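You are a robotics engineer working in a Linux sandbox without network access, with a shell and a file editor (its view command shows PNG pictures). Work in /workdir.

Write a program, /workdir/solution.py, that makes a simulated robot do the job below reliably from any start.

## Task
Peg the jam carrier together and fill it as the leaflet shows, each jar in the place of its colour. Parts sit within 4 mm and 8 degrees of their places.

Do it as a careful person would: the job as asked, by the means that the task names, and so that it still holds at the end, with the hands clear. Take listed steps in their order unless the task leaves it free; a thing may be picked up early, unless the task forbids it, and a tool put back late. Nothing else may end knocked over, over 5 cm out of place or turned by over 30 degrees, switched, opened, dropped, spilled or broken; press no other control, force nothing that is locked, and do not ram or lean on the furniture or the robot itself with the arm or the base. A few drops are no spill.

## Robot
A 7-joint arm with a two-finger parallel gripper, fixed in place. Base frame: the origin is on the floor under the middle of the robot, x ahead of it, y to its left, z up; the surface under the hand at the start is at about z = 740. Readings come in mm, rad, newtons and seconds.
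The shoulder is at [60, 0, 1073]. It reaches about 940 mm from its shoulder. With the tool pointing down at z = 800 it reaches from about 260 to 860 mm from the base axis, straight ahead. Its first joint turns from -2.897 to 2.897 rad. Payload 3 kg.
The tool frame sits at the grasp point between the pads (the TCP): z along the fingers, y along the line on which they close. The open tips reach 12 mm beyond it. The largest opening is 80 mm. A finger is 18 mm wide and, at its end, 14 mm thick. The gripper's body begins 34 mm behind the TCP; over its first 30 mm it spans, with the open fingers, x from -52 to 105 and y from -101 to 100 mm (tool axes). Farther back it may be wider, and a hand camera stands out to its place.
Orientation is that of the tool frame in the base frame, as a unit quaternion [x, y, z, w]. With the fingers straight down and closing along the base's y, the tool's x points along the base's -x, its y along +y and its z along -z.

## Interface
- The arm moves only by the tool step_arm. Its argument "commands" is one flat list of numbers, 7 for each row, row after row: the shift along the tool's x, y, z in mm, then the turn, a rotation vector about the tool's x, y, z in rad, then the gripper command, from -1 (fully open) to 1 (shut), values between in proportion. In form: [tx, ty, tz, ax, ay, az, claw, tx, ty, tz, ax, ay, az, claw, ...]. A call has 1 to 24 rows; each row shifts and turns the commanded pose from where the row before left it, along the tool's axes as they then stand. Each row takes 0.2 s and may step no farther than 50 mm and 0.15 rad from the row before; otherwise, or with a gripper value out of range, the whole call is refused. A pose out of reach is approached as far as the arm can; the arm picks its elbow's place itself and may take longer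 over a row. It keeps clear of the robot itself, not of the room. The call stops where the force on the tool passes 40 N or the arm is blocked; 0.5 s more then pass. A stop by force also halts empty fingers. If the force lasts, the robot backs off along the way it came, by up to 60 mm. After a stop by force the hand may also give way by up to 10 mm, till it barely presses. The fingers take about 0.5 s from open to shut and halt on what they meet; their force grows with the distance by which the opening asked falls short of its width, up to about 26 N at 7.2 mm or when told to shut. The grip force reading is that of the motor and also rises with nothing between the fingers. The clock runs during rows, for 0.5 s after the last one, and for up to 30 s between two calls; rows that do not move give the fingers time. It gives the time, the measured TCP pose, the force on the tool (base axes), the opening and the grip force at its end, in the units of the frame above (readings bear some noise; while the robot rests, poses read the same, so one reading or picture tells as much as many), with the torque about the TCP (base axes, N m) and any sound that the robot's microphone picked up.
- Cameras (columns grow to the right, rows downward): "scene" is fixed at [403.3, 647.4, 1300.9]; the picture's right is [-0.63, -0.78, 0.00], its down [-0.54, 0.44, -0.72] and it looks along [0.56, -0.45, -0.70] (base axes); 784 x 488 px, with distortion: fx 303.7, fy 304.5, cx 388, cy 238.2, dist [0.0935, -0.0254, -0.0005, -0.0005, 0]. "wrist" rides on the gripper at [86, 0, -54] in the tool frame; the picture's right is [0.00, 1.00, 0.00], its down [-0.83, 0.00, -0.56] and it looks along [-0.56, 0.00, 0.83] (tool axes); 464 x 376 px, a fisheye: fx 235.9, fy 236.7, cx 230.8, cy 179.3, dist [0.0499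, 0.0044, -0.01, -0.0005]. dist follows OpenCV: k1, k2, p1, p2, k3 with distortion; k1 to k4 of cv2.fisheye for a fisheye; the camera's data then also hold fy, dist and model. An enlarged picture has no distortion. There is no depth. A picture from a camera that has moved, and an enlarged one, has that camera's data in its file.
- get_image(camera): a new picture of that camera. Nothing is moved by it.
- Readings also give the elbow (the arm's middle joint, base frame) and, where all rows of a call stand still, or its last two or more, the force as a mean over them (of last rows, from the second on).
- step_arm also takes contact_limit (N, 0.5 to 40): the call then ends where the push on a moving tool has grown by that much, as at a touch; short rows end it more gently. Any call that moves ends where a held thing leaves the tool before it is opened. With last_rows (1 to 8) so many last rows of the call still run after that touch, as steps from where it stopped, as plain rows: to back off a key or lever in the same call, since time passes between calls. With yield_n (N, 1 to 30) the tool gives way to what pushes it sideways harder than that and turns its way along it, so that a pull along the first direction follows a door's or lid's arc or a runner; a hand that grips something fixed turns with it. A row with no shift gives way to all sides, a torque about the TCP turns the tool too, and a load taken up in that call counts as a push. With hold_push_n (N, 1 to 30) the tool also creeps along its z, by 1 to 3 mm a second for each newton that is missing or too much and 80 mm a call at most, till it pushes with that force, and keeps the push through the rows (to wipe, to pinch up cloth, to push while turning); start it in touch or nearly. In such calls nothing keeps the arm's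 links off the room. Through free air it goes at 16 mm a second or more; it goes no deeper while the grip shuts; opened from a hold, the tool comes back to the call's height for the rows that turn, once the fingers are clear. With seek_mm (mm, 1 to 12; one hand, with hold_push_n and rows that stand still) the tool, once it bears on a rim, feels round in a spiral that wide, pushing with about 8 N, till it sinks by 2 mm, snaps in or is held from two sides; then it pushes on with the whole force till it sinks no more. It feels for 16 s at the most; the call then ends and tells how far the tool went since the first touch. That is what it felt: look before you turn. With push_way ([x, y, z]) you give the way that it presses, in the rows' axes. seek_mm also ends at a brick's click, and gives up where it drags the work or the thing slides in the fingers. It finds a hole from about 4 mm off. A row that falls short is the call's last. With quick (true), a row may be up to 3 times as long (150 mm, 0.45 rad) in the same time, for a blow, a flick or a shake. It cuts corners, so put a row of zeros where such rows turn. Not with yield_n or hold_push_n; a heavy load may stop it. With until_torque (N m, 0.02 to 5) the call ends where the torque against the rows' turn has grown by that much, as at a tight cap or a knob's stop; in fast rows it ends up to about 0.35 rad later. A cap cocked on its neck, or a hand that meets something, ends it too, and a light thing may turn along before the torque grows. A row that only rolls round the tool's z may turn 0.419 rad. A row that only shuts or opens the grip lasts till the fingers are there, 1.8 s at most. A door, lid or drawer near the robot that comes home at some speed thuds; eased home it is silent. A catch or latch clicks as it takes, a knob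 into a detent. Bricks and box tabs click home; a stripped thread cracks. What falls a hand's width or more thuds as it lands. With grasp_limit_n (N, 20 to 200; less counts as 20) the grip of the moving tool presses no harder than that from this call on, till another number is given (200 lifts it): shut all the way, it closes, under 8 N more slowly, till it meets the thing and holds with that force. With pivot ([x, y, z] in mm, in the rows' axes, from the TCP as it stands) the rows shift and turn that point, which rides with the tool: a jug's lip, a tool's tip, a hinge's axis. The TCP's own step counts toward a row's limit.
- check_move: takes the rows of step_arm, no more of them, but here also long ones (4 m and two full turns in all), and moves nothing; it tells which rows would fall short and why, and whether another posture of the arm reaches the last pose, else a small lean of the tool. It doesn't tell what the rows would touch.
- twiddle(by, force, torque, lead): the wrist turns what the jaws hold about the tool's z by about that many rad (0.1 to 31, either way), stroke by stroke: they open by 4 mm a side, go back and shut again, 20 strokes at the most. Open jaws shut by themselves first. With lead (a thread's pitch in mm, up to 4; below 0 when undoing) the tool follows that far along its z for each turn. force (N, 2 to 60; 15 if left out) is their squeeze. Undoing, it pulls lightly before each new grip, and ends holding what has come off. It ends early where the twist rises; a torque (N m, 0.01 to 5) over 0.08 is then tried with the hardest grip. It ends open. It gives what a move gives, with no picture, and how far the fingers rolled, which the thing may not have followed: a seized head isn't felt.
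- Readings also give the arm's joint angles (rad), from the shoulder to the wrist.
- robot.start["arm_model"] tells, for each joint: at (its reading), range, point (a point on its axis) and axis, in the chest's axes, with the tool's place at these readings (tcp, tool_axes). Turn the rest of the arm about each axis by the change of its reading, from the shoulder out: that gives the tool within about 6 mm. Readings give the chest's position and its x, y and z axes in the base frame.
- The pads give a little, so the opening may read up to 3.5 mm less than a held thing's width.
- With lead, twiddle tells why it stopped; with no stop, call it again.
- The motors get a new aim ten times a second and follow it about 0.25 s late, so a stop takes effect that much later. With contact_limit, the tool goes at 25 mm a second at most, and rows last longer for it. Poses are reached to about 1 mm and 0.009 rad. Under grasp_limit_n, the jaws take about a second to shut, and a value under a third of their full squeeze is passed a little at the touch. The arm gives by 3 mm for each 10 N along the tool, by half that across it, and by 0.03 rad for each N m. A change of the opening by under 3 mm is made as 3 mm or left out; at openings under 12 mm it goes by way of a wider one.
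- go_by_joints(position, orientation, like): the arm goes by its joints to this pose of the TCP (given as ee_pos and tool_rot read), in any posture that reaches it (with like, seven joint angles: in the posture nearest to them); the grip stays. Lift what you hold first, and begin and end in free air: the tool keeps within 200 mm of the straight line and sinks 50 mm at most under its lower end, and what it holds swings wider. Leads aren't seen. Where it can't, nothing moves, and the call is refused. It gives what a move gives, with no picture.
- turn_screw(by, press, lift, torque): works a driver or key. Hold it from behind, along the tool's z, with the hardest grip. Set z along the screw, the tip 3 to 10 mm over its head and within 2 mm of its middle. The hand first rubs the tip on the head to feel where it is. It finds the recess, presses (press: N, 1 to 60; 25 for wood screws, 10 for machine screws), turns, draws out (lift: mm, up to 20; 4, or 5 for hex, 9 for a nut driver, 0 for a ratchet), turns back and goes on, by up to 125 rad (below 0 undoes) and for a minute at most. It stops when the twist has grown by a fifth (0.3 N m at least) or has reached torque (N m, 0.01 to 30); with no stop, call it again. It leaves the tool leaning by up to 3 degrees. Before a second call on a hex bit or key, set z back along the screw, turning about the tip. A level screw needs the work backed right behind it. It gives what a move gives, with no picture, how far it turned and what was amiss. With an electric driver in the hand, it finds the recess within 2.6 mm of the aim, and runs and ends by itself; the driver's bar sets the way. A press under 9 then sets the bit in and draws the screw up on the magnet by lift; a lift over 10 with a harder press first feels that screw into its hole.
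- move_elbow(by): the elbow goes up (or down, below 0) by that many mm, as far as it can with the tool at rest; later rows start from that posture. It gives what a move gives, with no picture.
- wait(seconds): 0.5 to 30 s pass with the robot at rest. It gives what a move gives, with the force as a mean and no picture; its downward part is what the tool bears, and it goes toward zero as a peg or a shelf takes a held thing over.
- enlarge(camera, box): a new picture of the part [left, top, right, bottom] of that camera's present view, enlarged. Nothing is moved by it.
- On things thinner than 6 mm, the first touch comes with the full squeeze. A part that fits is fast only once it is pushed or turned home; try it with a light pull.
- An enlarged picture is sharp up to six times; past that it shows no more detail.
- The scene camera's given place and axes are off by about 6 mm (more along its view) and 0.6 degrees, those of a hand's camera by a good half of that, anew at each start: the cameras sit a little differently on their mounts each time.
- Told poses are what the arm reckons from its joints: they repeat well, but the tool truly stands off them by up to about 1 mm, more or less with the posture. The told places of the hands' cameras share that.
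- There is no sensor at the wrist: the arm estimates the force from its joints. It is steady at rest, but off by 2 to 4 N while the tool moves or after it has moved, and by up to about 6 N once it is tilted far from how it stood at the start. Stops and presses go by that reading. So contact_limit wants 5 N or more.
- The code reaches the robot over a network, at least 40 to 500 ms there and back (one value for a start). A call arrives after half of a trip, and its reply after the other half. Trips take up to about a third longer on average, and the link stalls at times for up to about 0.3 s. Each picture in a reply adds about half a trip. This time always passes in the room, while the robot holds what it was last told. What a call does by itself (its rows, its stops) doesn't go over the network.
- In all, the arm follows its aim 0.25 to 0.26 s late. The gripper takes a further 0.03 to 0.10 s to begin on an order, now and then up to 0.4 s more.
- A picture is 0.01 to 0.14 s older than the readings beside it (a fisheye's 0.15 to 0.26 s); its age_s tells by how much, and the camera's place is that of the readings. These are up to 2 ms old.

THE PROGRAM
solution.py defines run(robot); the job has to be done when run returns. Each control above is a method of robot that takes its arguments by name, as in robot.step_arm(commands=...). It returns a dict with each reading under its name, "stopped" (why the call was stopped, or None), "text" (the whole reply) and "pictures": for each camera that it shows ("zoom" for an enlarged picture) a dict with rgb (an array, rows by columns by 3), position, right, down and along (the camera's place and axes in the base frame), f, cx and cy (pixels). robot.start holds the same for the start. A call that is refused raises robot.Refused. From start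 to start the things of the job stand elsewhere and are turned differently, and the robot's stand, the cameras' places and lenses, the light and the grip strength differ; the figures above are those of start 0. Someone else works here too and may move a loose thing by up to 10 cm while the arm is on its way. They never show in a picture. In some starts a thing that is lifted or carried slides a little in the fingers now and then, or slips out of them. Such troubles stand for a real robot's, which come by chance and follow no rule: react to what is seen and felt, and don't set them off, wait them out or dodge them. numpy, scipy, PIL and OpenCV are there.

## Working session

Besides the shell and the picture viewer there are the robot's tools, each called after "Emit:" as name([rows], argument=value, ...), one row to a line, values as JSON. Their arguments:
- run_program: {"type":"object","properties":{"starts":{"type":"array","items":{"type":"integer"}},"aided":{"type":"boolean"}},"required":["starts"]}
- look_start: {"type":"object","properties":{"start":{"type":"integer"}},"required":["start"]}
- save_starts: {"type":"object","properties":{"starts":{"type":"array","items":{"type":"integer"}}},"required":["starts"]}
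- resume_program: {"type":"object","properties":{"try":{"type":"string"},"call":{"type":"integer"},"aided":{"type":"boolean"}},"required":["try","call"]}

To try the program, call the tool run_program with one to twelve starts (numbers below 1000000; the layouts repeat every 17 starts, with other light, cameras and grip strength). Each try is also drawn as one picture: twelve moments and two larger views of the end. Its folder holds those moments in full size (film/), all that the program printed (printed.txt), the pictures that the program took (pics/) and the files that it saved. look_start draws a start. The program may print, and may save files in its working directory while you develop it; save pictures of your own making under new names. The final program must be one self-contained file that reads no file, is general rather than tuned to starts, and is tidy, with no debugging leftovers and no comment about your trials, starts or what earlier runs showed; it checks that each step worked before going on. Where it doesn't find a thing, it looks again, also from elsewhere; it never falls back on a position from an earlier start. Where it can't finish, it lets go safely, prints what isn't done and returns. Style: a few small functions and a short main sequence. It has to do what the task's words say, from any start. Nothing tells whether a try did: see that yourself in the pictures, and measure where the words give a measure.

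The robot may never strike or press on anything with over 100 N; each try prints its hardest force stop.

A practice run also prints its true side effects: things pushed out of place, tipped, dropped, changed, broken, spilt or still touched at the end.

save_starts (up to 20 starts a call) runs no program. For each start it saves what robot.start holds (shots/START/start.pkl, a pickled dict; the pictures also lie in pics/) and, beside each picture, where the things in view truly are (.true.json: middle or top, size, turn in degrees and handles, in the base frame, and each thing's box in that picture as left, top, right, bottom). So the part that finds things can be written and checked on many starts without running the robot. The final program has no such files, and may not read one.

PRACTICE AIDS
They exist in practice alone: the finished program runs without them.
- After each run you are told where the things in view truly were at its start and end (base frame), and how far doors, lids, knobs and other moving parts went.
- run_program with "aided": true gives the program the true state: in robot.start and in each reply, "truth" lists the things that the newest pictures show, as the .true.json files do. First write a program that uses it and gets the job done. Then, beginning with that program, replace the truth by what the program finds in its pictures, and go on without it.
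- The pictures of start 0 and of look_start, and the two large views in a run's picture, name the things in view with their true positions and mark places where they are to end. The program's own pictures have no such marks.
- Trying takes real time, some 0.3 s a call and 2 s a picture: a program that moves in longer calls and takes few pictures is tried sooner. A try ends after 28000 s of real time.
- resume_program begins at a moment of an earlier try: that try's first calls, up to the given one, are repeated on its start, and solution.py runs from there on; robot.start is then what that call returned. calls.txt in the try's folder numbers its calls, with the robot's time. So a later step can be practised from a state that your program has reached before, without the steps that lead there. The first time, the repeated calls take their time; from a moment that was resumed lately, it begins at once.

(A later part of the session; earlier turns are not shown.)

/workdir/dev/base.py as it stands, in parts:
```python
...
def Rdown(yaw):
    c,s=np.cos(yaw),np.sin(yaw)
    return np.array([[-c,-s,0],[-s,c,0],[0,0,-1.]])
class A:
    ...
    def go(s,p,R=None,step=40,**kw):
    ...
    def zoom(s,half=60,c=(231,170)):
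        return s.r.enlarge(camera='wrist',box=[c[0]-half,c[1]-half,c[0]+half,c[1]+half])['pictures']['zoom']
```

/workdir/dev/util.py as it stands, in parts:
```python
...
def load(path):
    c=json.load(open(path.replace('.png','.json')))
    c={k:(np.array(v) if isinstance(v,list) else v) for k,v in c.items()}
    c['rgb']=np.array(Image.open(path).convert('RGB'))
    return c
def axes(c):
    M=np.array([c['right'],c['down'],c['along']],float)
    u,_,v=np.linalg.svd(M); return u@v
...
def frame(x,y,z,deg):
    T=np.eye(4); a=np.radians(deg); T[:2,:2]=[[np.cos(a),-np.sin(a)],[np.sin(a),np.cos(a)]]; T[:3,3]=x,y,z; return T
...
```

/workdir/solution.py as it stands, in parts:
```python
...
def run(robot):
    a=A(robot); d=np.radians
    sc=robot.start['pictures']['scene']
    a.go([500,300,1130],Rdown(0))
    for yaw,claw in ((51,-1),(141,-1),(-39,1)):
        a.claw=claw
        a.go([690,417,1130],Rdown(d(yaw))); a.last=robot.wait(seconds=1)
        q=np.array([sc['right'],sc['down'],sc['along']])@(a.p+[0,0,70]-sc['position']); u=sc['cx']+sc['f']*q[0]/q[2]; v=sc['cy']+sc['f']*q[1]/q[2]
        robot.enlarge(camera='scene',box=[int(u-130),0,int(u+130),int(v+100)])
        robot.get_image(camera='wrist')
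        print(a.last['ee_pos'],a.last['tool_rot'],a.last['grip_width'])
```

View /workdir/m.png

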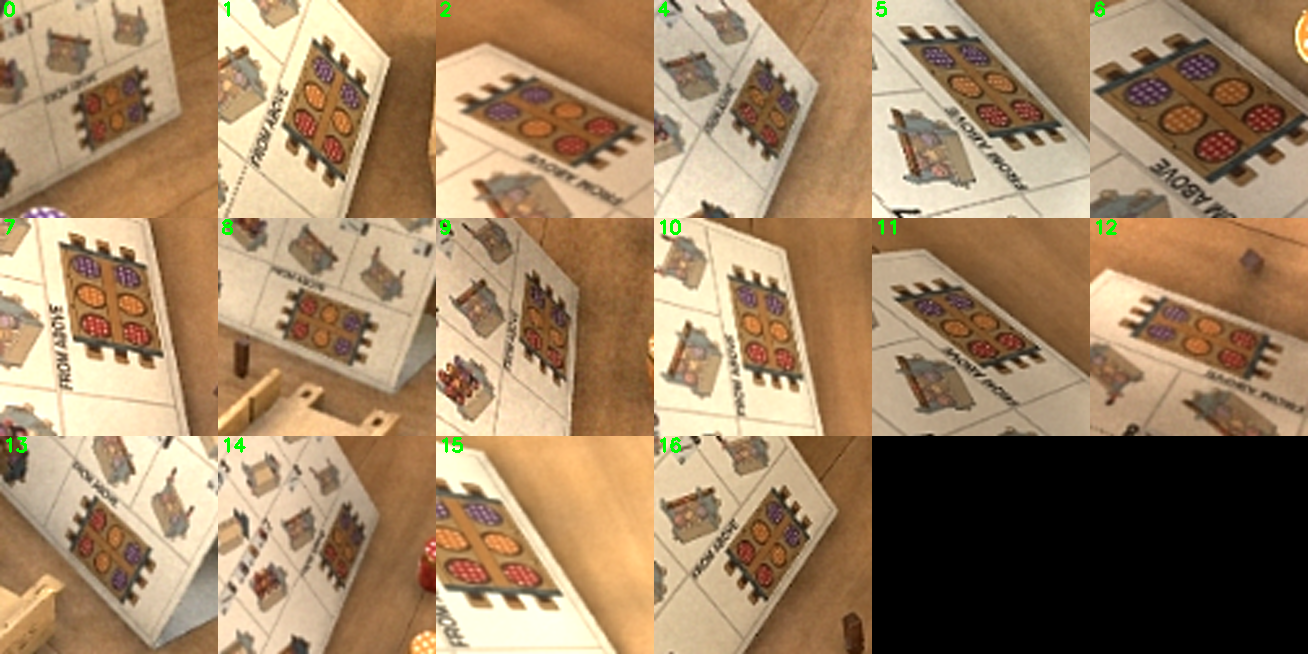

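```bash
cd /workdir; cat dev/base.py > solution.py; cat >> solution.py <<'E'
import time
np.set_printoptions(precision=2,suppress=True,linewidth=200)
def run(robot):
    a=A(robot); d=np.radians
    def rep(tag,p,R):
        print(tag,'t',a.last['clock'],'dp',a.p-p,'dr(mrad)',Rot.from_matrix(a.R@R.T).as_rotvec()*1000,'q',np.array(a.last['joint angles']),'F',a.last['wrist_force'],a.last['grip_width'])
    for p,R in (([600,0,950],Rdown(1.0)),([450,200,950],Rdown(-1.5)@Rot.from_rotvec([0,.35,0]).as_matrix())):
        p=np.array(p,float)
        t=time.time(); a.go(p,R); rep('go %.1f'%(time.time()-t),p,R)
        a.last=robot.wait(seconds=1); rep('wait',p,R)
        a.last=robot.step_arm(commands=[0,0,0,0,0,0,-1]); rep('zero',p,R)
        a.last=robot.step_arm(commands=[0,0,0,0,0,0,-1]); rep('zero',p,R)
        for i in range(2): a.go(p,R); rep('fix',p,R)
        for i in range(3): a.last=robot.step_arm(commands=[0.3,0,0,0,0,0,-1]); rep('x+.3',p,R)
        for i in range(2): a.last=robot.step_arm(commands=[0,0,0.3,0,0,0.003,-1]); rep('z+.3',p,R)
    p=np.array([500,-100,1000.]); R=Rdown(2.0)
    t=time.time(); a.last=robot.go_by_joints(position=list(p),orientation=list(Rot.from_matrix(R).as_quat()),like=[-.2,0,0,2.2,0,.9,-2.2]); rep('joints %.1f'%(time.time()-t),p,R)
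    for c in (0,0.5,0.7,1,0.6,-1):
        a.last=robot.step_arm(commands=[0,0,0,0,0,0,c]); print(c,a.last['clock'],a.last['grip_width'],a.last['finger_force'])
    t=time.time(); a.zoom(); print('zoom',time.time()-t)
    t=time.time(); robot.enlarge(camera='scene',box=[300,200,430,280]); print('zoom',time.time()-t)
    print(a.zoom(180,(231,188))['f'], a.zoom(20)['f'])
    z=robot.enlarge(camera='wrist',box=[0,0,464,376])['pictures']['zoom']; print(z['f'],z['cx'],z['cy'],z['rgb'].shape,z['along'])
    z=robot.enlarge(camera='wrist',box=[350,20,450,120])['pictures']['zoom']; print(z['f'],z['cx'],z['cy'],z['rgb'].shape,z['along'])
E
```

```text
(no output)
```

Emit:
run_program(starts=[0])

```text
start 0: the program ran to its end; ended at 37 s after 35 calls; force stops 0; side effects: none; picture: runs/007_start0/film.png
truly, at the start (base frame, mm): carrier trough middle [583.0, 99.0, 770.0], turned -91.0 degrees; end board middle [522.0, 511.0, 826.0], turned -93.0 degrees; short divider middle [517.0, 426.0, 763.0], turned -93.0 degrees; end board middle [519.0, 469.0, 826.0], turned -93.0 degrees; short divider middle [515.0, 386.0, 763.0], turned -93.0 degrees; long divider middle [512.0, 346.0, 763.0], turned -3.0 degrees; handle bar middle [468.0, -191.0, 746.0], turned -91.0 degrees; peg middle [455.0, 286.0, 766.0], turned 53.0 degrees; peg middle [568.0, 594.0, 766.0], turned 44.0 degrees; peg middle [516.0, 276.0, 766.0], turned -154.0 degrees; peg middle [814.0, 412.0, 766.0], turned 160.0 degrees; peg middle [673.0, 276.0, 766.0], turned 144.0 degrees; peg middle [707.0, 306.0, 766.0], turned 98.0 degrees; strawberry jam jar middle [413.0, 83.0, 773.0], turned -170.0 degrees; strawberry jam jar middle [737.0, -209.0, 773.0], turned -100.0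 degrees; peach jam jar middle [574.0, -199.0, 773.0], turned -63.0 degrees
truly, at the end (base frame, mm): carrier trough middle [583.0, 99.0, 770.0], turned -91.0 degrees; end board middle [522.0, 511.0, 826.0], turned -93.0 degrees; short divider middle [517.0, 426.0, 763.0], turned -93.0 degrees; end board middle [519.0, 469.0, 826.0], turned -93.0 degrees; short divider middle [515.0, 386.0, 763.0], turned -93.0 degrees; long divider middle [512.0, 346.0, 763.0], turned -3.0 degrees; handle bar middle [468.0, -191.0, 746.0], turned -91.0 degrees; peg middle [455.0, 286.0, 766.0], turned 53.0 degrees; peg middle [568.0, 594.0, 766.0], turned 44.0 degrees; peg middle [516.0, 276.0, 766.0], turned -154.0 degrees; peg middle [814.0, 412.0, 766.0], turned 160.0 degrees; peg middle [673.0, 276.0, 766.0], turned 144.0 degrees; peg middle [707.0, 306.0, 766.0], turned 98.0 degrees; strawberry jam jar middle [413.0, 83.0, 773.0], turned -170.0 degrees; strawberry jam jar middle [737.0, -209.0, 773.0], turned -100.0 degrees; peach jam jar middle [574.0, -199.0, 773.0], turned -63.0 degrees
 [ 0.1  0.2 -0.6] dr(mrad) [ 6.22  1.12 -1.15] q [ 0.39  0.15 -0.39  2.23  0.09  0.77 -1.07] F [-3.0, 0.1, -1.1] 79.9
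x+.3 t 10.2 dp [-0.5 -0.6 -0.2] dr(mrad) [ 6.22  1.12 -1.15] q [ 0.39  0.15 -0.39  2.23  0.09  0.77 -1.07] F [-3.3, 0.4, -1.8] 79.9
x+.3 t 11.0 dp [-0.5 -0.6 -0.3] dr(mrad) [ 6.22  1.12 -1.15] q [ 0.39  0.15 -0.39  2.23  0.09  0.77 -1.07] F [-3.1, 0.3, -1.7] 79.9
z+.3 t 11.8 dp [-0.5 -0.6 -0.3] dr(mrad) [ 6.22  1.12 -1.15] q [ 0.39  0.15 -0.39  2.23  0.09  0.77 -1.07] F [-3.2, 0.2, -1.7] 79.9
z+.3 t 12.5 dp [-0.5 -0.6 -0.3] dr(mrad) [ 6.22  1.12 -8.33] q [ 0.39  0.15 -0.39  2.23  0.09  0.77 -1.06] F [-2.6, 0.2, -1.5] 79.9
go 2.6 t 16.7 dp [-0.7  0.3 -1.8] dr(mrad) [-6.16  4.92 -2.4 ] q [ 0.57 -0.16 -0.16  2.63  0.53  0.62  1.48] F [-2.7, -1.0, -1.3] 79.9
wait t 18.2 dp [-0.5  0.1 -1.8] dr(mrad) [-7.23  2.75  1.59] q [ 0.57 -0.16 -0.16  2.63  0.54  0.62  1.48] F [-2.6, -0.8, -1.0] 79.9
zero t 19.0 dp [-0.5  0.1 -1.8] dr(mrad) [-7.23  2.75  1.59] q [ 0.57 -0.16 -0.16  2.63  0.54  0.62  1.48] F [-2.5, -0.6, -1.0] 79.9
zero t 19.7 dp [-0.5  0.1 -1.8] dr(mrad) [-7.23  2.75  1.59] q [ 0.57 -0.16 -0.16  2.63  0.54  0.62  1.48] F [-2.8, -0.9, -1.1] 79.9
fix t 20.5 dp [ 0.1 -0.5  0.5] dr(mrad) [ 0.13 -1.41  2.25] q [ 0.64 -0.17 -0.24  2.63  0.52  0.61  1.48] F [-3.4, -0.9, -1.5] 79.9
fix t 21.2 dp [-0.6 -0.1  0.3] dr(mrad) [ 0.13 -1.41  2.25] q [ 0.64 -0.17 -0.24  2.64  0.52  0.61  1.48] F [-3.7, -1.6, -0.9] 79.9
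x+.3 t 22.0 dp [0.1 0.8 0.1] dr(mrad) [ 0.13 -1.41  2.25] q [ 0.64 -0.16 -0.23  2.63  0.53  0.61  1.48] F [-3.3, -0.7, -1.2] 79.9
x+.3 t 22.8 dp [0.1 0.7 0.3] dr(mrad) [ 0.13 -1.41  2.25] q [ 0.64 -0.16 -0.23  2.63  0.53  0.61  1.48] F [-3.4, -0.8, -1.2] 79.9
x+.3 t 23.5 dp [0.1 0.7 0.3] dr(mrad) [ 0.13 -1.41  2.25] q [ 0.64 -0.16 -0.23  2.63  0.53  0.61  1.48] F [-3.5, -0.6, -1.1] 79.9
z+.3 t 24.3 dp [0.1 0.7 0.2] dr(mrad) [ 1.3  -2.03 -2.23] q [ 0.64 -0.16 -0.23  2.63  0.53  0.61  1.49] F [-2.8, -0.6, -0.8] 79.9
z+.3 t 25.0 dp [0.1 0.7 0.3] dr(mrad) [ 1.27 -1.04 -7.8 ] q [ 0.64 -0.17 -0.23  2.64  0.53  0.61  1.49] F [-3.1, -0.6, -1.4] 79.9
joints 3.4 t 30.7 dp [ 0.  -0.6  0.2] dr(mrad) [ 2.77  0.6  -0.  ] q [-0.08 -0.19 -0.15  2.48 -0.03  0.85 -2.2 ] F [0.3, 0.4, -1.7] 79.9
0 31.7 40.0 0.1
0.5 32.6 20.2 0.0
0.7 33.6 11.9 0.1
1 34.5 0.0 20.0
0.6 35.5 15.8 0.1
-1 36.7 79.9 0.0
zoom 1.5083644390106201
zoom 0.8198733329772949
190.4 1730.9
108.2 231.8 231.8 (464, 464, 3) [-0.24  0.52 -0.82]
456.9 -254.1 554.7 (464, 464, 3) [-0.24  0.52 -0.82]
```

```bash
cd /workdir; cat runs/007_start0/printed.txt | head -30
```

```text
go 1.9 t 3.1 dp [ 0.   1.1 -0.1] dr(mrad) [-0.16  4.47  1.57] q [ 0.39  0.15 -0.39  2.23  0.08  0.78 -1.06] F [-4.9, -0.1, -1.6] 79.9
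wait t 4.7 dp [-0.1  1.  -0.1] dr(mrad) [-1.12  6.22 -1.15] q [ 0.39  0.15 -0.39  2.23  0.08  0.78 -1.06] F [-4.8, -0.3, -1.7] 79.9
zero t 6.2 dp [ 0.1 -0.5 -0.2] dr(mrad) [-1.12  6.22 -1.15] q [ 0.39  0.15 -0.4   2.23  0.08  0.78 -1.06] F [-4.9, 0.4, -1.8] 79.9
zero t 7.1 dp [ 0.1 -0.4 -0.2] dr(mrad) [-1.12  6.22 -1.15] q [ 0.39  0.15 -0.39  2.23  0.08  0.78 -1.06] F [-4.8, 0.3, -1.8] 79.9
fix t 8.0 dp [-0.4  0.   0.3] dr(mrad) [-0.63 -7.18  1.57] q [ 0.39  0.14 -0.39  2.24  0.08  0.76 -1.06] F [-3.2, -0.3, -1.9] 79.9
fix t 8.7 dp [ 0.1  0.3 -0.5] dr(mrad) [ 7.18 -0.63  1.57] q [ 0.39  0.15 -0.39  2.23  0.09  0.77 -1.07] F [-2.9, -0.3, -1.2] 79.9
x+.3 t 9.5 dp [ 0.1  0.2 -0.6] dr(mrad) [ 6.22  1.12 -1.15] q [ 0.39  0.15 -0.39  2.23  0.09  0.77 -1.07] F [-3.0, 0.1, -1.1] 79.9
x+.3 t 10.2 dp [-0.5 -0.6 -0.2] dr(mrad) [ 6.22  1.12 -1.15] q [ 0.39  0.15 -0.39  2.23  0.09  0.77 -1.07] F [-3.3, 0.4, -1.8] 79.9
x+.3 t 11.0 dp [-0.5 -0.6 -0.3] dr(mrad) [ 6.22  1.12 -1.15] q [ 0.39  0.15 -0.39  2.23  0.09  0.77 -1.07] F [-3.1, 0.3, -1.7] 79.9
z+.3 t 11.8 dp [-0.5 -0.6 -0.3] dr(mrad) [ 6.22  1.12 -1.15] q [ 0.39  0.15 -0.39  2.23  0.09  0.77 -1.07] F [-3.2, 0.2, -1.7] 79.9
z+.3 t 12.5 dp [-0.5 -0.6 -0.3] dr(mrad) [ 6.22  1.12 -8.33] q [ 0.39  0.15 -0.39  2.23  0.09  0.77 -1.06] F [-2.6, 0.2, -1.5] 79.9
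go 2.6 t 16.7 dp [-0.7  0.3 -1.8] dr(mrad) [-6.16  4.92 -2.4 ] q [ 0.57 -0.16 -0.16  2.63  0.53  0.62  1.48] F [-2.7, -1.0, -1.3] 79.9
wait t 18.2 dp [-0.5  0.1 -1.8] dr(mrad) [-7.23  2.75  1.59] q [ 0.57 -0.16 -0.16  2.63  0.54  0.62  1.48] F [-2.6, -0.8, -1.0] 79.9
zero t 19.0 dp [-0.5  0.1 -1.8] dr(mrad) [-7.23  2.75  1.59] q [ 0.57 -0.16 -0.16  2.63  0.54  0.62  1.48] F [-2.5, -0.6, -1.0] 79.9
zero t 19.7 dp [-0.5  0.1 -1.8] dr(mrad) [-7.23  2.75  1.59] q [ 0.57 -0.16 -0.16  2.63  0.54  0.62  1.48] F [-2.8, -0.9, -1.1] 79.9
fix t 20.5 dp [ 0.1 -0.5  0.5] dr(mrad) [ 0.13 -1.41  2.25] q [ 0.64 -0.17 -0.24  2.63  0.52  0.61  1.48] F [-3.4, -0.9, -1.5] 79.9
fix t 21.2 dp [-0.6 -0.1  0.3] dr(mrad) [ 0.13 -1.41  2.25] q [ 0.64 -0.17 -0.24  2.64  0.52  0.61  1.48] F [-3.7, -1.6, -0.9] 79.9
x+.3 t 22.0 dp [0.1 0.8 0.1] dr(mrad) [ 0.13 -1.41  2.25] q [ 0.64 -0.16 -0.23  2.63  0.53  0.61  1.48] F [-3.3, -0.7, -1.2] 79.9
x+.3 t 22.8 dp [0.1 0.7 0.3] dr(mrad) [ 0.13 -1.41  2.25] q [ 0.64 -0.16 -0.23  2.63  0.53  0.61  1.48] F [-3.4, -0.8, -1.2] 79.9
x+.3 t 23.5 dp [0.1 0.7 0.3] dr(mrad) [ 0.13 -1.41  2.25] q [ 0.64 -0.16 -0.23  2.63  0.53  0.61  1.48] F [-3.5, -0.6, -1.1] 79.9
z+.3 t 24.3 dp [0.1 0.7 0.2] dr(mrad) [ 1.3  -2.03 -2.23] q [ 0.64 -0.16 -0.23  2.63  0.53  0.61  1.49] F [-2.8, -0.6, -0.8] 79.9
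z+.3 t 25.0 dp [0.1 0.7 0.3] dr(mrad) [ 1.27 -1.04 -7.8 ] q [ 0.64 -0.17 -0.23  2.64  0.53  0.61  1.49] F [-3.1, -0.6, -1.4] 79.9
joints 3.4 t 30.7 dp [ 0.  -0.6  0.2] dr(mrad) [ 2.77  0.6  -0.  ] q [-0.08 -0.19 -0.15  2.48 -0.03  0.85 -2.2 ] F [0.3, 0.4, -1.7] 79.9
0 31.7 40.0 0.1
0.5 32.6 20.2 0.0
0.7 33.6 11.9 0.1
1 34.5 0.0 20.0
0.6 35.5 15.8 0.1
-1 36.7 79.9 0.0
zoom 1.5083644390106201
```

```bash
cd /workdir; cat dev/base.py > solution.py; cat >> solution.py <<'E'
np.set_printoptions(precision=1,suppress=True,linewidth=200)
def run(robot):
    a=A(robot); d=np.radians; rng=np.random.default_rng(0)
    p=np.array([550,100,1000.]); R=Rdown(0.5)
    a.last=robot.go_by_joints(position=list(p),orientation=list(Rot.from_matrix(R).as_quat()))
    def mv(v,n,**kw):
        nonlocal p
        p=p+R@np.array(v,float)
        a.last=robot.step_arm(commands=([x/n for x in v]+[0,0,0,-1])*n,**kw)
        return np.r_[R.T@(a.p-p),Rot.from_matrix(R.T@a.R).as_rotvec()*1000,a.last['wrist_force']]
    print('small'); print(np.array([mv([.2,0,0],1) for i in range(10)]))
    print('rand'); print(np.array([mv(v,2) for k in range(6) for u in [rng.normal(size=3)*20] for v in (u,-u)]))
    print('down 2mm'); print(np.array([mv([0,0,2],2) for i in range(10)]))
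    print('down 2mm cl'); print(np.array([mv([0,0,2],2,contact_limit=5) for i in range(8)]))
    print('zeros'); print(np.array([mv([0,0,0],12) for i in range(4)]))
    print('y 10mm'); print(np.array([mv([0,10,0],10) for i in range(5)]))
    print(a.last['text'])
E
```

```text
(no output)
```

Emit:
run_program(starts=[0])

```text
start 0: the program ran to its end; ended at 63 s after 50 calls; force stops 0; side effects: none; picture: runs/008_start0/film.png
truly, at the start (base frame, mm): carrier trough middle [583.0, 99.0, 770.0], turned -91.0 degrees; end board middle [522.0, 511.0, 826.0], turned -93.0 degrees; short divider middle [517.0, 426.0, 763.0], turned -93.0 degrees; end board middle [519.0, 469.0, 826.0], turned -93.0 degrees; short divider middle [515.0, 386.0, 763.0], turned -93.0 degrees; long divider middle [512.0, 346.0, 763.0], turned -3.0 degrees; handle bar middle [468.0, -191.0, 746.0], turned -91.0 degrees; peg middle [455.0, 286.0, 766.0], turned 53.0 degrees; peg middle [568.0, 594.0, 766.0], turned 44.0 degrees; peg middle [516.0, 276.0, 766.0], turned -154.0 degrees; peg middle [814.0, 412.0, 766.0], turned 160.0 degrees; peg middle [673.0, 276.0, 766.0], turned 144.0 degrees; peg middle [707.0, 306.0, 766.0], turned 98.0 degrees; strawberry jam jar middle [413.0, 83.0, 773.0], turned -170.0 degrees; strawberry jam jar middle [737.0, -209.0, 773.0], turned -100.0 degrees; peach jam jar middle [574.0, -199.0, 773.0], turned -63.0 degrees
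truly, at the end (base frame, mm): carrier trough middle [583.0, 99.0, 770.0], turned -91.0 degrees; end board middle [522.0, 511.0, 826.0], turned -93.0 degrees; short divider middle [517.0, 426.0, 763.0], turned -93.0 degrees; end board middle [519.0, 469.0, 826.0], turned -93.0 degrees; short divider middle [515.0, 386.0, 763.0], turned -93.0 degrees; long divider middle [512.0, 346.0, 763.0], turned -3.0 degrees; handle bar middle [468.0, -191.0, 746.0], turned -91.0 degrees; peg middle [455.0, 286.0, 766.0], turned 53.0 degrees; peg middle [568.0, 594.0, 766.0], turned 44.0 degrees; peg middle [516.0, 276.0, 766.0], turned -154.0 degrees; peg middle [814.0, 412.0, 766.0], turned 160.0 degrees; peg middle [673.0, 276.0, 766.0], turned 144.0 degrees; peg middle [707.0, 306.0, 766.0], turned 98.0 degrees; strawberry jam jar middle [413.0, 83.0, 773.0], turned -170.0 degrees; strawberry jam jar middle [737.0, -209.0, 773.0], turned -100.0 degrees; peach jam jar middle [574.0, -199.0, 773.0], turned -63.0 degrees
.8  0.1]
 [ 0.1  0.2  0.1 -1.9 -0.5 -3.  -2.7  1.5 -0.6]
 [-0.1  0.2  0.  -1.9 -0.5 -3.  -2.9  1.6 -0.5]
 [-0.3  0.2  0.  -1.9 -0.5 -3.  -2.9  1.6 -0.5]]
rand
[[-0.1 -0.1  0.3 -2.4  1.4 -3.  -1.4 -0.8  0.1]
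 [-0.3  0.1  0.2 -1.9 -0.5 -3.  -2.   1.8  0. ]
 [ 0.3 -0.4 -0.4 -1.9 -0.5 -3.  -2.8  2.6 -0.8]
 [ 0.1  0.   0.3 -1.9 -0.5 -3.  -1.8  2.  -0.3]
 [-0.4  0.2  0.7  0.   0.  -3.   0.5 -0.6 -1.6]
 [-0.5 -0.4 -0.7 -0.5  1.9 -3.  -3.1  1.9  1.6]
 [-0.2 -0.5 -0.  -0.5  1.9 -3.  -2.2  2.7 -0.7]
 [-0.4  0.8  0.1 -1.9 -0.5 -3.  -0.9 -0.3  0.3]
 [-0.5  0.1  0.1 -0.5  1.9 -3.  -2.6  1.7 -0.7]
 [ 0.6 -0.   0.1 -1.4 -2.4 -3.  -2.4  1.8 -1.6]
 [ 0.1 -0.2 -0.6 -0.5  1.9 -3.  -0.7  0.8  0.6]
 [ 0.4  0.3  0.3 -1.9 -0.5 -3.  -0.9  0.3  2. ]]
down 2mm
[[ 0.1  0.   0.3 -0.5  1.9 -3.  -0.8 -0.3  0.9]
 [ 0.1  0.  -0.4 -1.9 -0.5 -3.  -0.4 -0.8  1.5]
 [ 0.2 -0.1 -0.2 -1.9 -0.5 -3.  -1.5  0.9  1.4]
 [-0.2 -0.2  0.1 -1.9 -0.5 -3.  -1.7  0.2  0.6]
 [-0.1 -0.1  0.4 -0.5  1.9 -3.  -1.2  1.6  1.1]
 [-0.  -0.1 -0.5 -1.9 -0.5 -3.  -1.7  1.1  0.6]
 [ 0.  -0.2 -0.1 -0.5  1.9 -3.  -1.   0.9  1.3]
 [-0.2  0.1  0.4 -1.9 -0.5 -3.  -0.7  0.4  0.7]
 [-0.3 -0.1 -0.4 -1.9 -0.5 -3.  -0.7  0.4  0.6]
 [-0.4 -0.4 -0.2 -1.9 -0.5 -3.  -0.1  1.   0.3]]
down 2mm cl
[[-0.5 -0.4 -0.3 -1.9 -0.5 -3.  -0.4  2.4 -0.9]
 [-0.4 -0.4  0.3 -0.5  1.9 -3.  -0.4  2.2 -0.9]
 [-0.4 -0.2  0.3 -0.5  1.9 -3.  -0.7  2.4 -0.2]
 [-0.3 -0.3  0.3 -1.9 -0.5 -3.  -0.9  1.3 -0.2]
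 [-0.2 -0.3 -0.4 -1.9 -0.5 -3.  -1.1 -0.1  0.6]
 [-0.2 -0.3 -0.2 -1.9 -0.5 -3.  -2.3  1.  -0.2]
 [-0.4 -0.6  0.3 -1.9 -0.5 -3.  -2.3  1.3  0.1]
 [-0.3  0.4 -0.1 -1.9 -0.5 -3.  -2.4  1.8  0.6]]
zeros
[[-0.3  0.2 -0.3 -1.9 -0.5 -3.  -2.4  2.2  0.6]
 [-0.3  0.2 -0.3 -1.9 -0.5 -3.  -2.3  2.   0.6]
 [-0.3  0.2 -0.3 -1.9 -0.5 -3.  -2.1  1.9  0.7]
 [-0.3  0.2 -0.3 -1.9 -0.5 -3.  -2.4  2.1  0.7]]
y 10mm
[[ 0.2 -0.  -0.3 -1.9 -0.5 -3.  -2.1  0.1 -0.6]
 [ 0.  -0.5 -0.4 -1.9 -0.5 -3.  -0.9 -0.7  0.1]
 [-0.2  0.3 -0.1 -1.9 -0.5 -3.  -3.2  1.8 -0.5]
 [-0.   0.2 -0.  -1.9 -0.5 -3.  -1.8 -0.4  0.1]
 [ 0.2 -0.   0.3 -1.9 -0.5 -3.  -0.4 -2.2  0.6]]
clock: 62.9
ee_pos: [524.1, 142.8, 963.7]
tool_rot: [-0.249, 0.969, 0.001, 0.0]
wrist_force: [-0.4, -2.2, 0.6]
torque: [0.23, -0.35, -0.17]
grip_width: 79.9
finger_force: 0.0
joint angles: [0.379, -0.031, -0.079, 2.41, -0.002, 0.763, -0.202]
elbow: [130.0, 21.0, 1391.1]
joints allow a turn about the tool's z of: [2.269, -3.316]
chest position: [0.0, -0.1, 1072.9]
chest axes: [[1.0, 0.0, 0.0], [0.0, 1.0, 0.0], [0.0, 0.0, 1.0]]
```

```bash
cd /workdir; cat runs/008_start0/printed.txt | head -36
```

```text
small
[[ 0.3 -0.1  0.2 -1.9 -0.5 -3.  -2.4  0.7  0. ]
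 [ 0.1 -0.1  0.3 -1.9 -0.5 -3.  -2.6  0.6 -0.1]
 [-0.1 -0.1  0.3 -1.9 -0.5 -3.  -2.4  0.6  0. ]
 [-0.3 -0.1  0.3 -1.9 -0.5 -3.  -2.6  0.5  0. ]
 [-0.5 -0.1  0.3 -1.9 -0.5 -3.  -2.5  0.6  0. ]
 [-0.7 -0.1  0.3 -1.9 -0.5 -3.  -2.5  0.6 -0.2]
 [ 0.1 -0.7  0.2 -1.9 -0.5 -3.  -2.7  1.8  0.1]
 [ 0.1  0.2  0.1 -1.9 -0.5 -3.  -2.7  1.5 -0.6]
 [-0.1  0.2  0.  -1.9 -0.5 -3.  -2.9  1.6 -0.5]
 [-0.3  0.2  0.  -1.9 -0.5 -3.  -2.9  1.6 -0.5]]
rand
[[-0.1 -0.1  0.3 -2.4  1.4 -3.  -1.4 -0.8  0.1]
 [-0.3  0.1  0.2 -1.9 -0.5 -3.  -2.   1.8  0. ]
 [ 0.3 -0.4 -0.4 -1.9 -0.5 -3.  -2.8  2.6 -0.8]
 [ 0.1  0.   0.3 -1.9 -0.5 -3.  -1.8  2.  -0.3]
 [-0.4  0.2  0.7  0.   0.  -3.   0.5 -0.6 -1.6]
 [-0.5 -0.4 -0.7 -0.5  1.9 -3.  -3.1  1.9  1.6]
 [-0.2 -0.5 -0.  -0.5  1.9 -3.  -2.2  2.7 -0.7]
 [-0.4  0.8  0.1 -1.9 -0.5 -3.  -0.9 -0.3  0.3]
 [-0.5  0.1  0.1 -0.5  1.9 -3.  -2.6  1.7 -0.7]
 [ 0.6 -0.   0.1 -1.4 -2.4 -3.  -2.4  1.8 -1.6]
 [ 0.1 -0.2 -0.6 -0.5  1.9 -3.  -0.7  0.8  0.6]
 [ 0.4  0.3  0.3 -1.9 -0.5 -3.  -0.9  0.3  2. ]]
down 2mm
[[ 0.1  0.   0.3 -0.5  1.9 -3.  -0.8 -0.3  0.9]
 [ 0.1  0.  -0.4 -1.9 -0.5 -3.  -0.4 -0.8  1.5]
 [ 0.2 -0.1 -0.2 -1.9 -0.5 -3.  -1.5  0.9  1.4]
 [-0.2 -0.2  0.1 -1.9 -0.5 -3.  -1.7  0.2  0.6]
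 [-0.1 -0.1  0.4 -0.5  1.9 -3.  -1.2  1.6  1.1]
 [-0.  -0.1 -0.5 -1.9 -0.5 -3.  -1.7  1.1  0.6]
 [ 0.  -0.2 -0.1 -0.5  1.9 -3.  -1.   0.9  1.3]
 [-0.2  0.1  0.4 -1.9 -0.5 -3.  -0.7  0.4  0.7]
 [-0.3 -0.1 -0.4 -1.9 -0.5 -3.  -0.7  0.4  0.6]
 [-0.4 -0.4 -0.2 -1.9 -0.5 -3.  -0.1  1.   0.3]]
down 2mm cl
```

```bash
cd /workdir
cd dev; python3 -c "
from util import *
from scipy.spatial.transform import Rotation as Rot
np.set_printoptions(precision=2,suppress=True,linewidth=200)
U={}
for s in range(17):
    d=pickle.load(open(f'../shots/{s}/start.pkl','rb')); w=d['pictures']['wrist']; R=Rot.from_quat(d['tool_rot']).as_matrix()
    if s<5: print(R.T@(w['position']-d['ee_pos']),np.degrees(Rot.from_matrix(R.T@axes(w).T).as_euler('ZXY')),w['f'],w['cx'],w['cy'],w['dist'])
    T={}
    for c in ['scene','wrist']:
        for t in json.load(open(f'../shots/{s}/pics/000_{c}.true.json'))['things']: T[(t['name'],tuple(t['centre']))]=t
    L=[t for t in T.values() if t['name']=='long divider'][0]
    F=np.linalg.inv(frame(*L['centre'],L['yaw']-90))
    for t in T.values(): U.setdefault(t['name'],[]).append((F@np.r_[t['centre'],1])[:2])
    U.setdefault('base',[]).append((F@[0,0,0,1])[:2])
for k,v in U.items(): print(k,np.min(v,0),np.max(v,0))
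print(np.unique(np.round(np.array(U['end board'])[:,0]),return_counts=True),np.unique(np.round(np.array(U['short divider'])[:,0]),return_counts=True))
"
```

```text
[ 86.1   -0.37 -54.3 ] [ 90.13 -34.12   0.12] 235.9 230.8 179.3 [ 0.05  0.   -0.01 -0.  ]
[ 85.9   0.  -54.5] [ 90.04 -34.31   0.03] 235.9 230.8 179.3 [ 0.05  0.   -0.01 -0.  ]
[ 86.4    0.67 -54.4 ] [ 89.97 -34.2    0.04] 235.9 230.8 179.3 [ 0.05  0.   -0.01 -0.  ]
[ 86.4   -0.36 -54.2 ] [ 89.96 -34.22  -0.13] 235.9 230.8 179.3 [ 0.05  0.   -0.01 -0.  ]
[ 86.8    0.57 -54.5 ] [ 89.98 -34.16  -0.13] 235.9 230.8 179.3 [ 0.05  0.   -0.01 -0.  ]
carrier trough [183.78  22.24] [308.59 153.21]
end board [-166.29   -1.06] [-123.11    1.47]
short divider [-80.66  -0.79] [-39.59   0.9 ]
long divider [-0. -0.] [0. 0.]
handle bar [ 193.88 -159.89] [538.57 176.73]
peg [-292.29 -137.46] [333.68 398.96]
strawberry jam jar [ 267.82 -173.28] [761.11 275.25]
peach jam jar [384.39 -86.26] [745.77 275.23]
base [-114.45 -580.86] [ 372.32 -428.76]
(array([-166., -165., -125., -124., -123.]), array([13,  4,  1, 12,  4])) (array([-81., -80., -79., -40.]), array([ 3, 12,  2, 17]))
```

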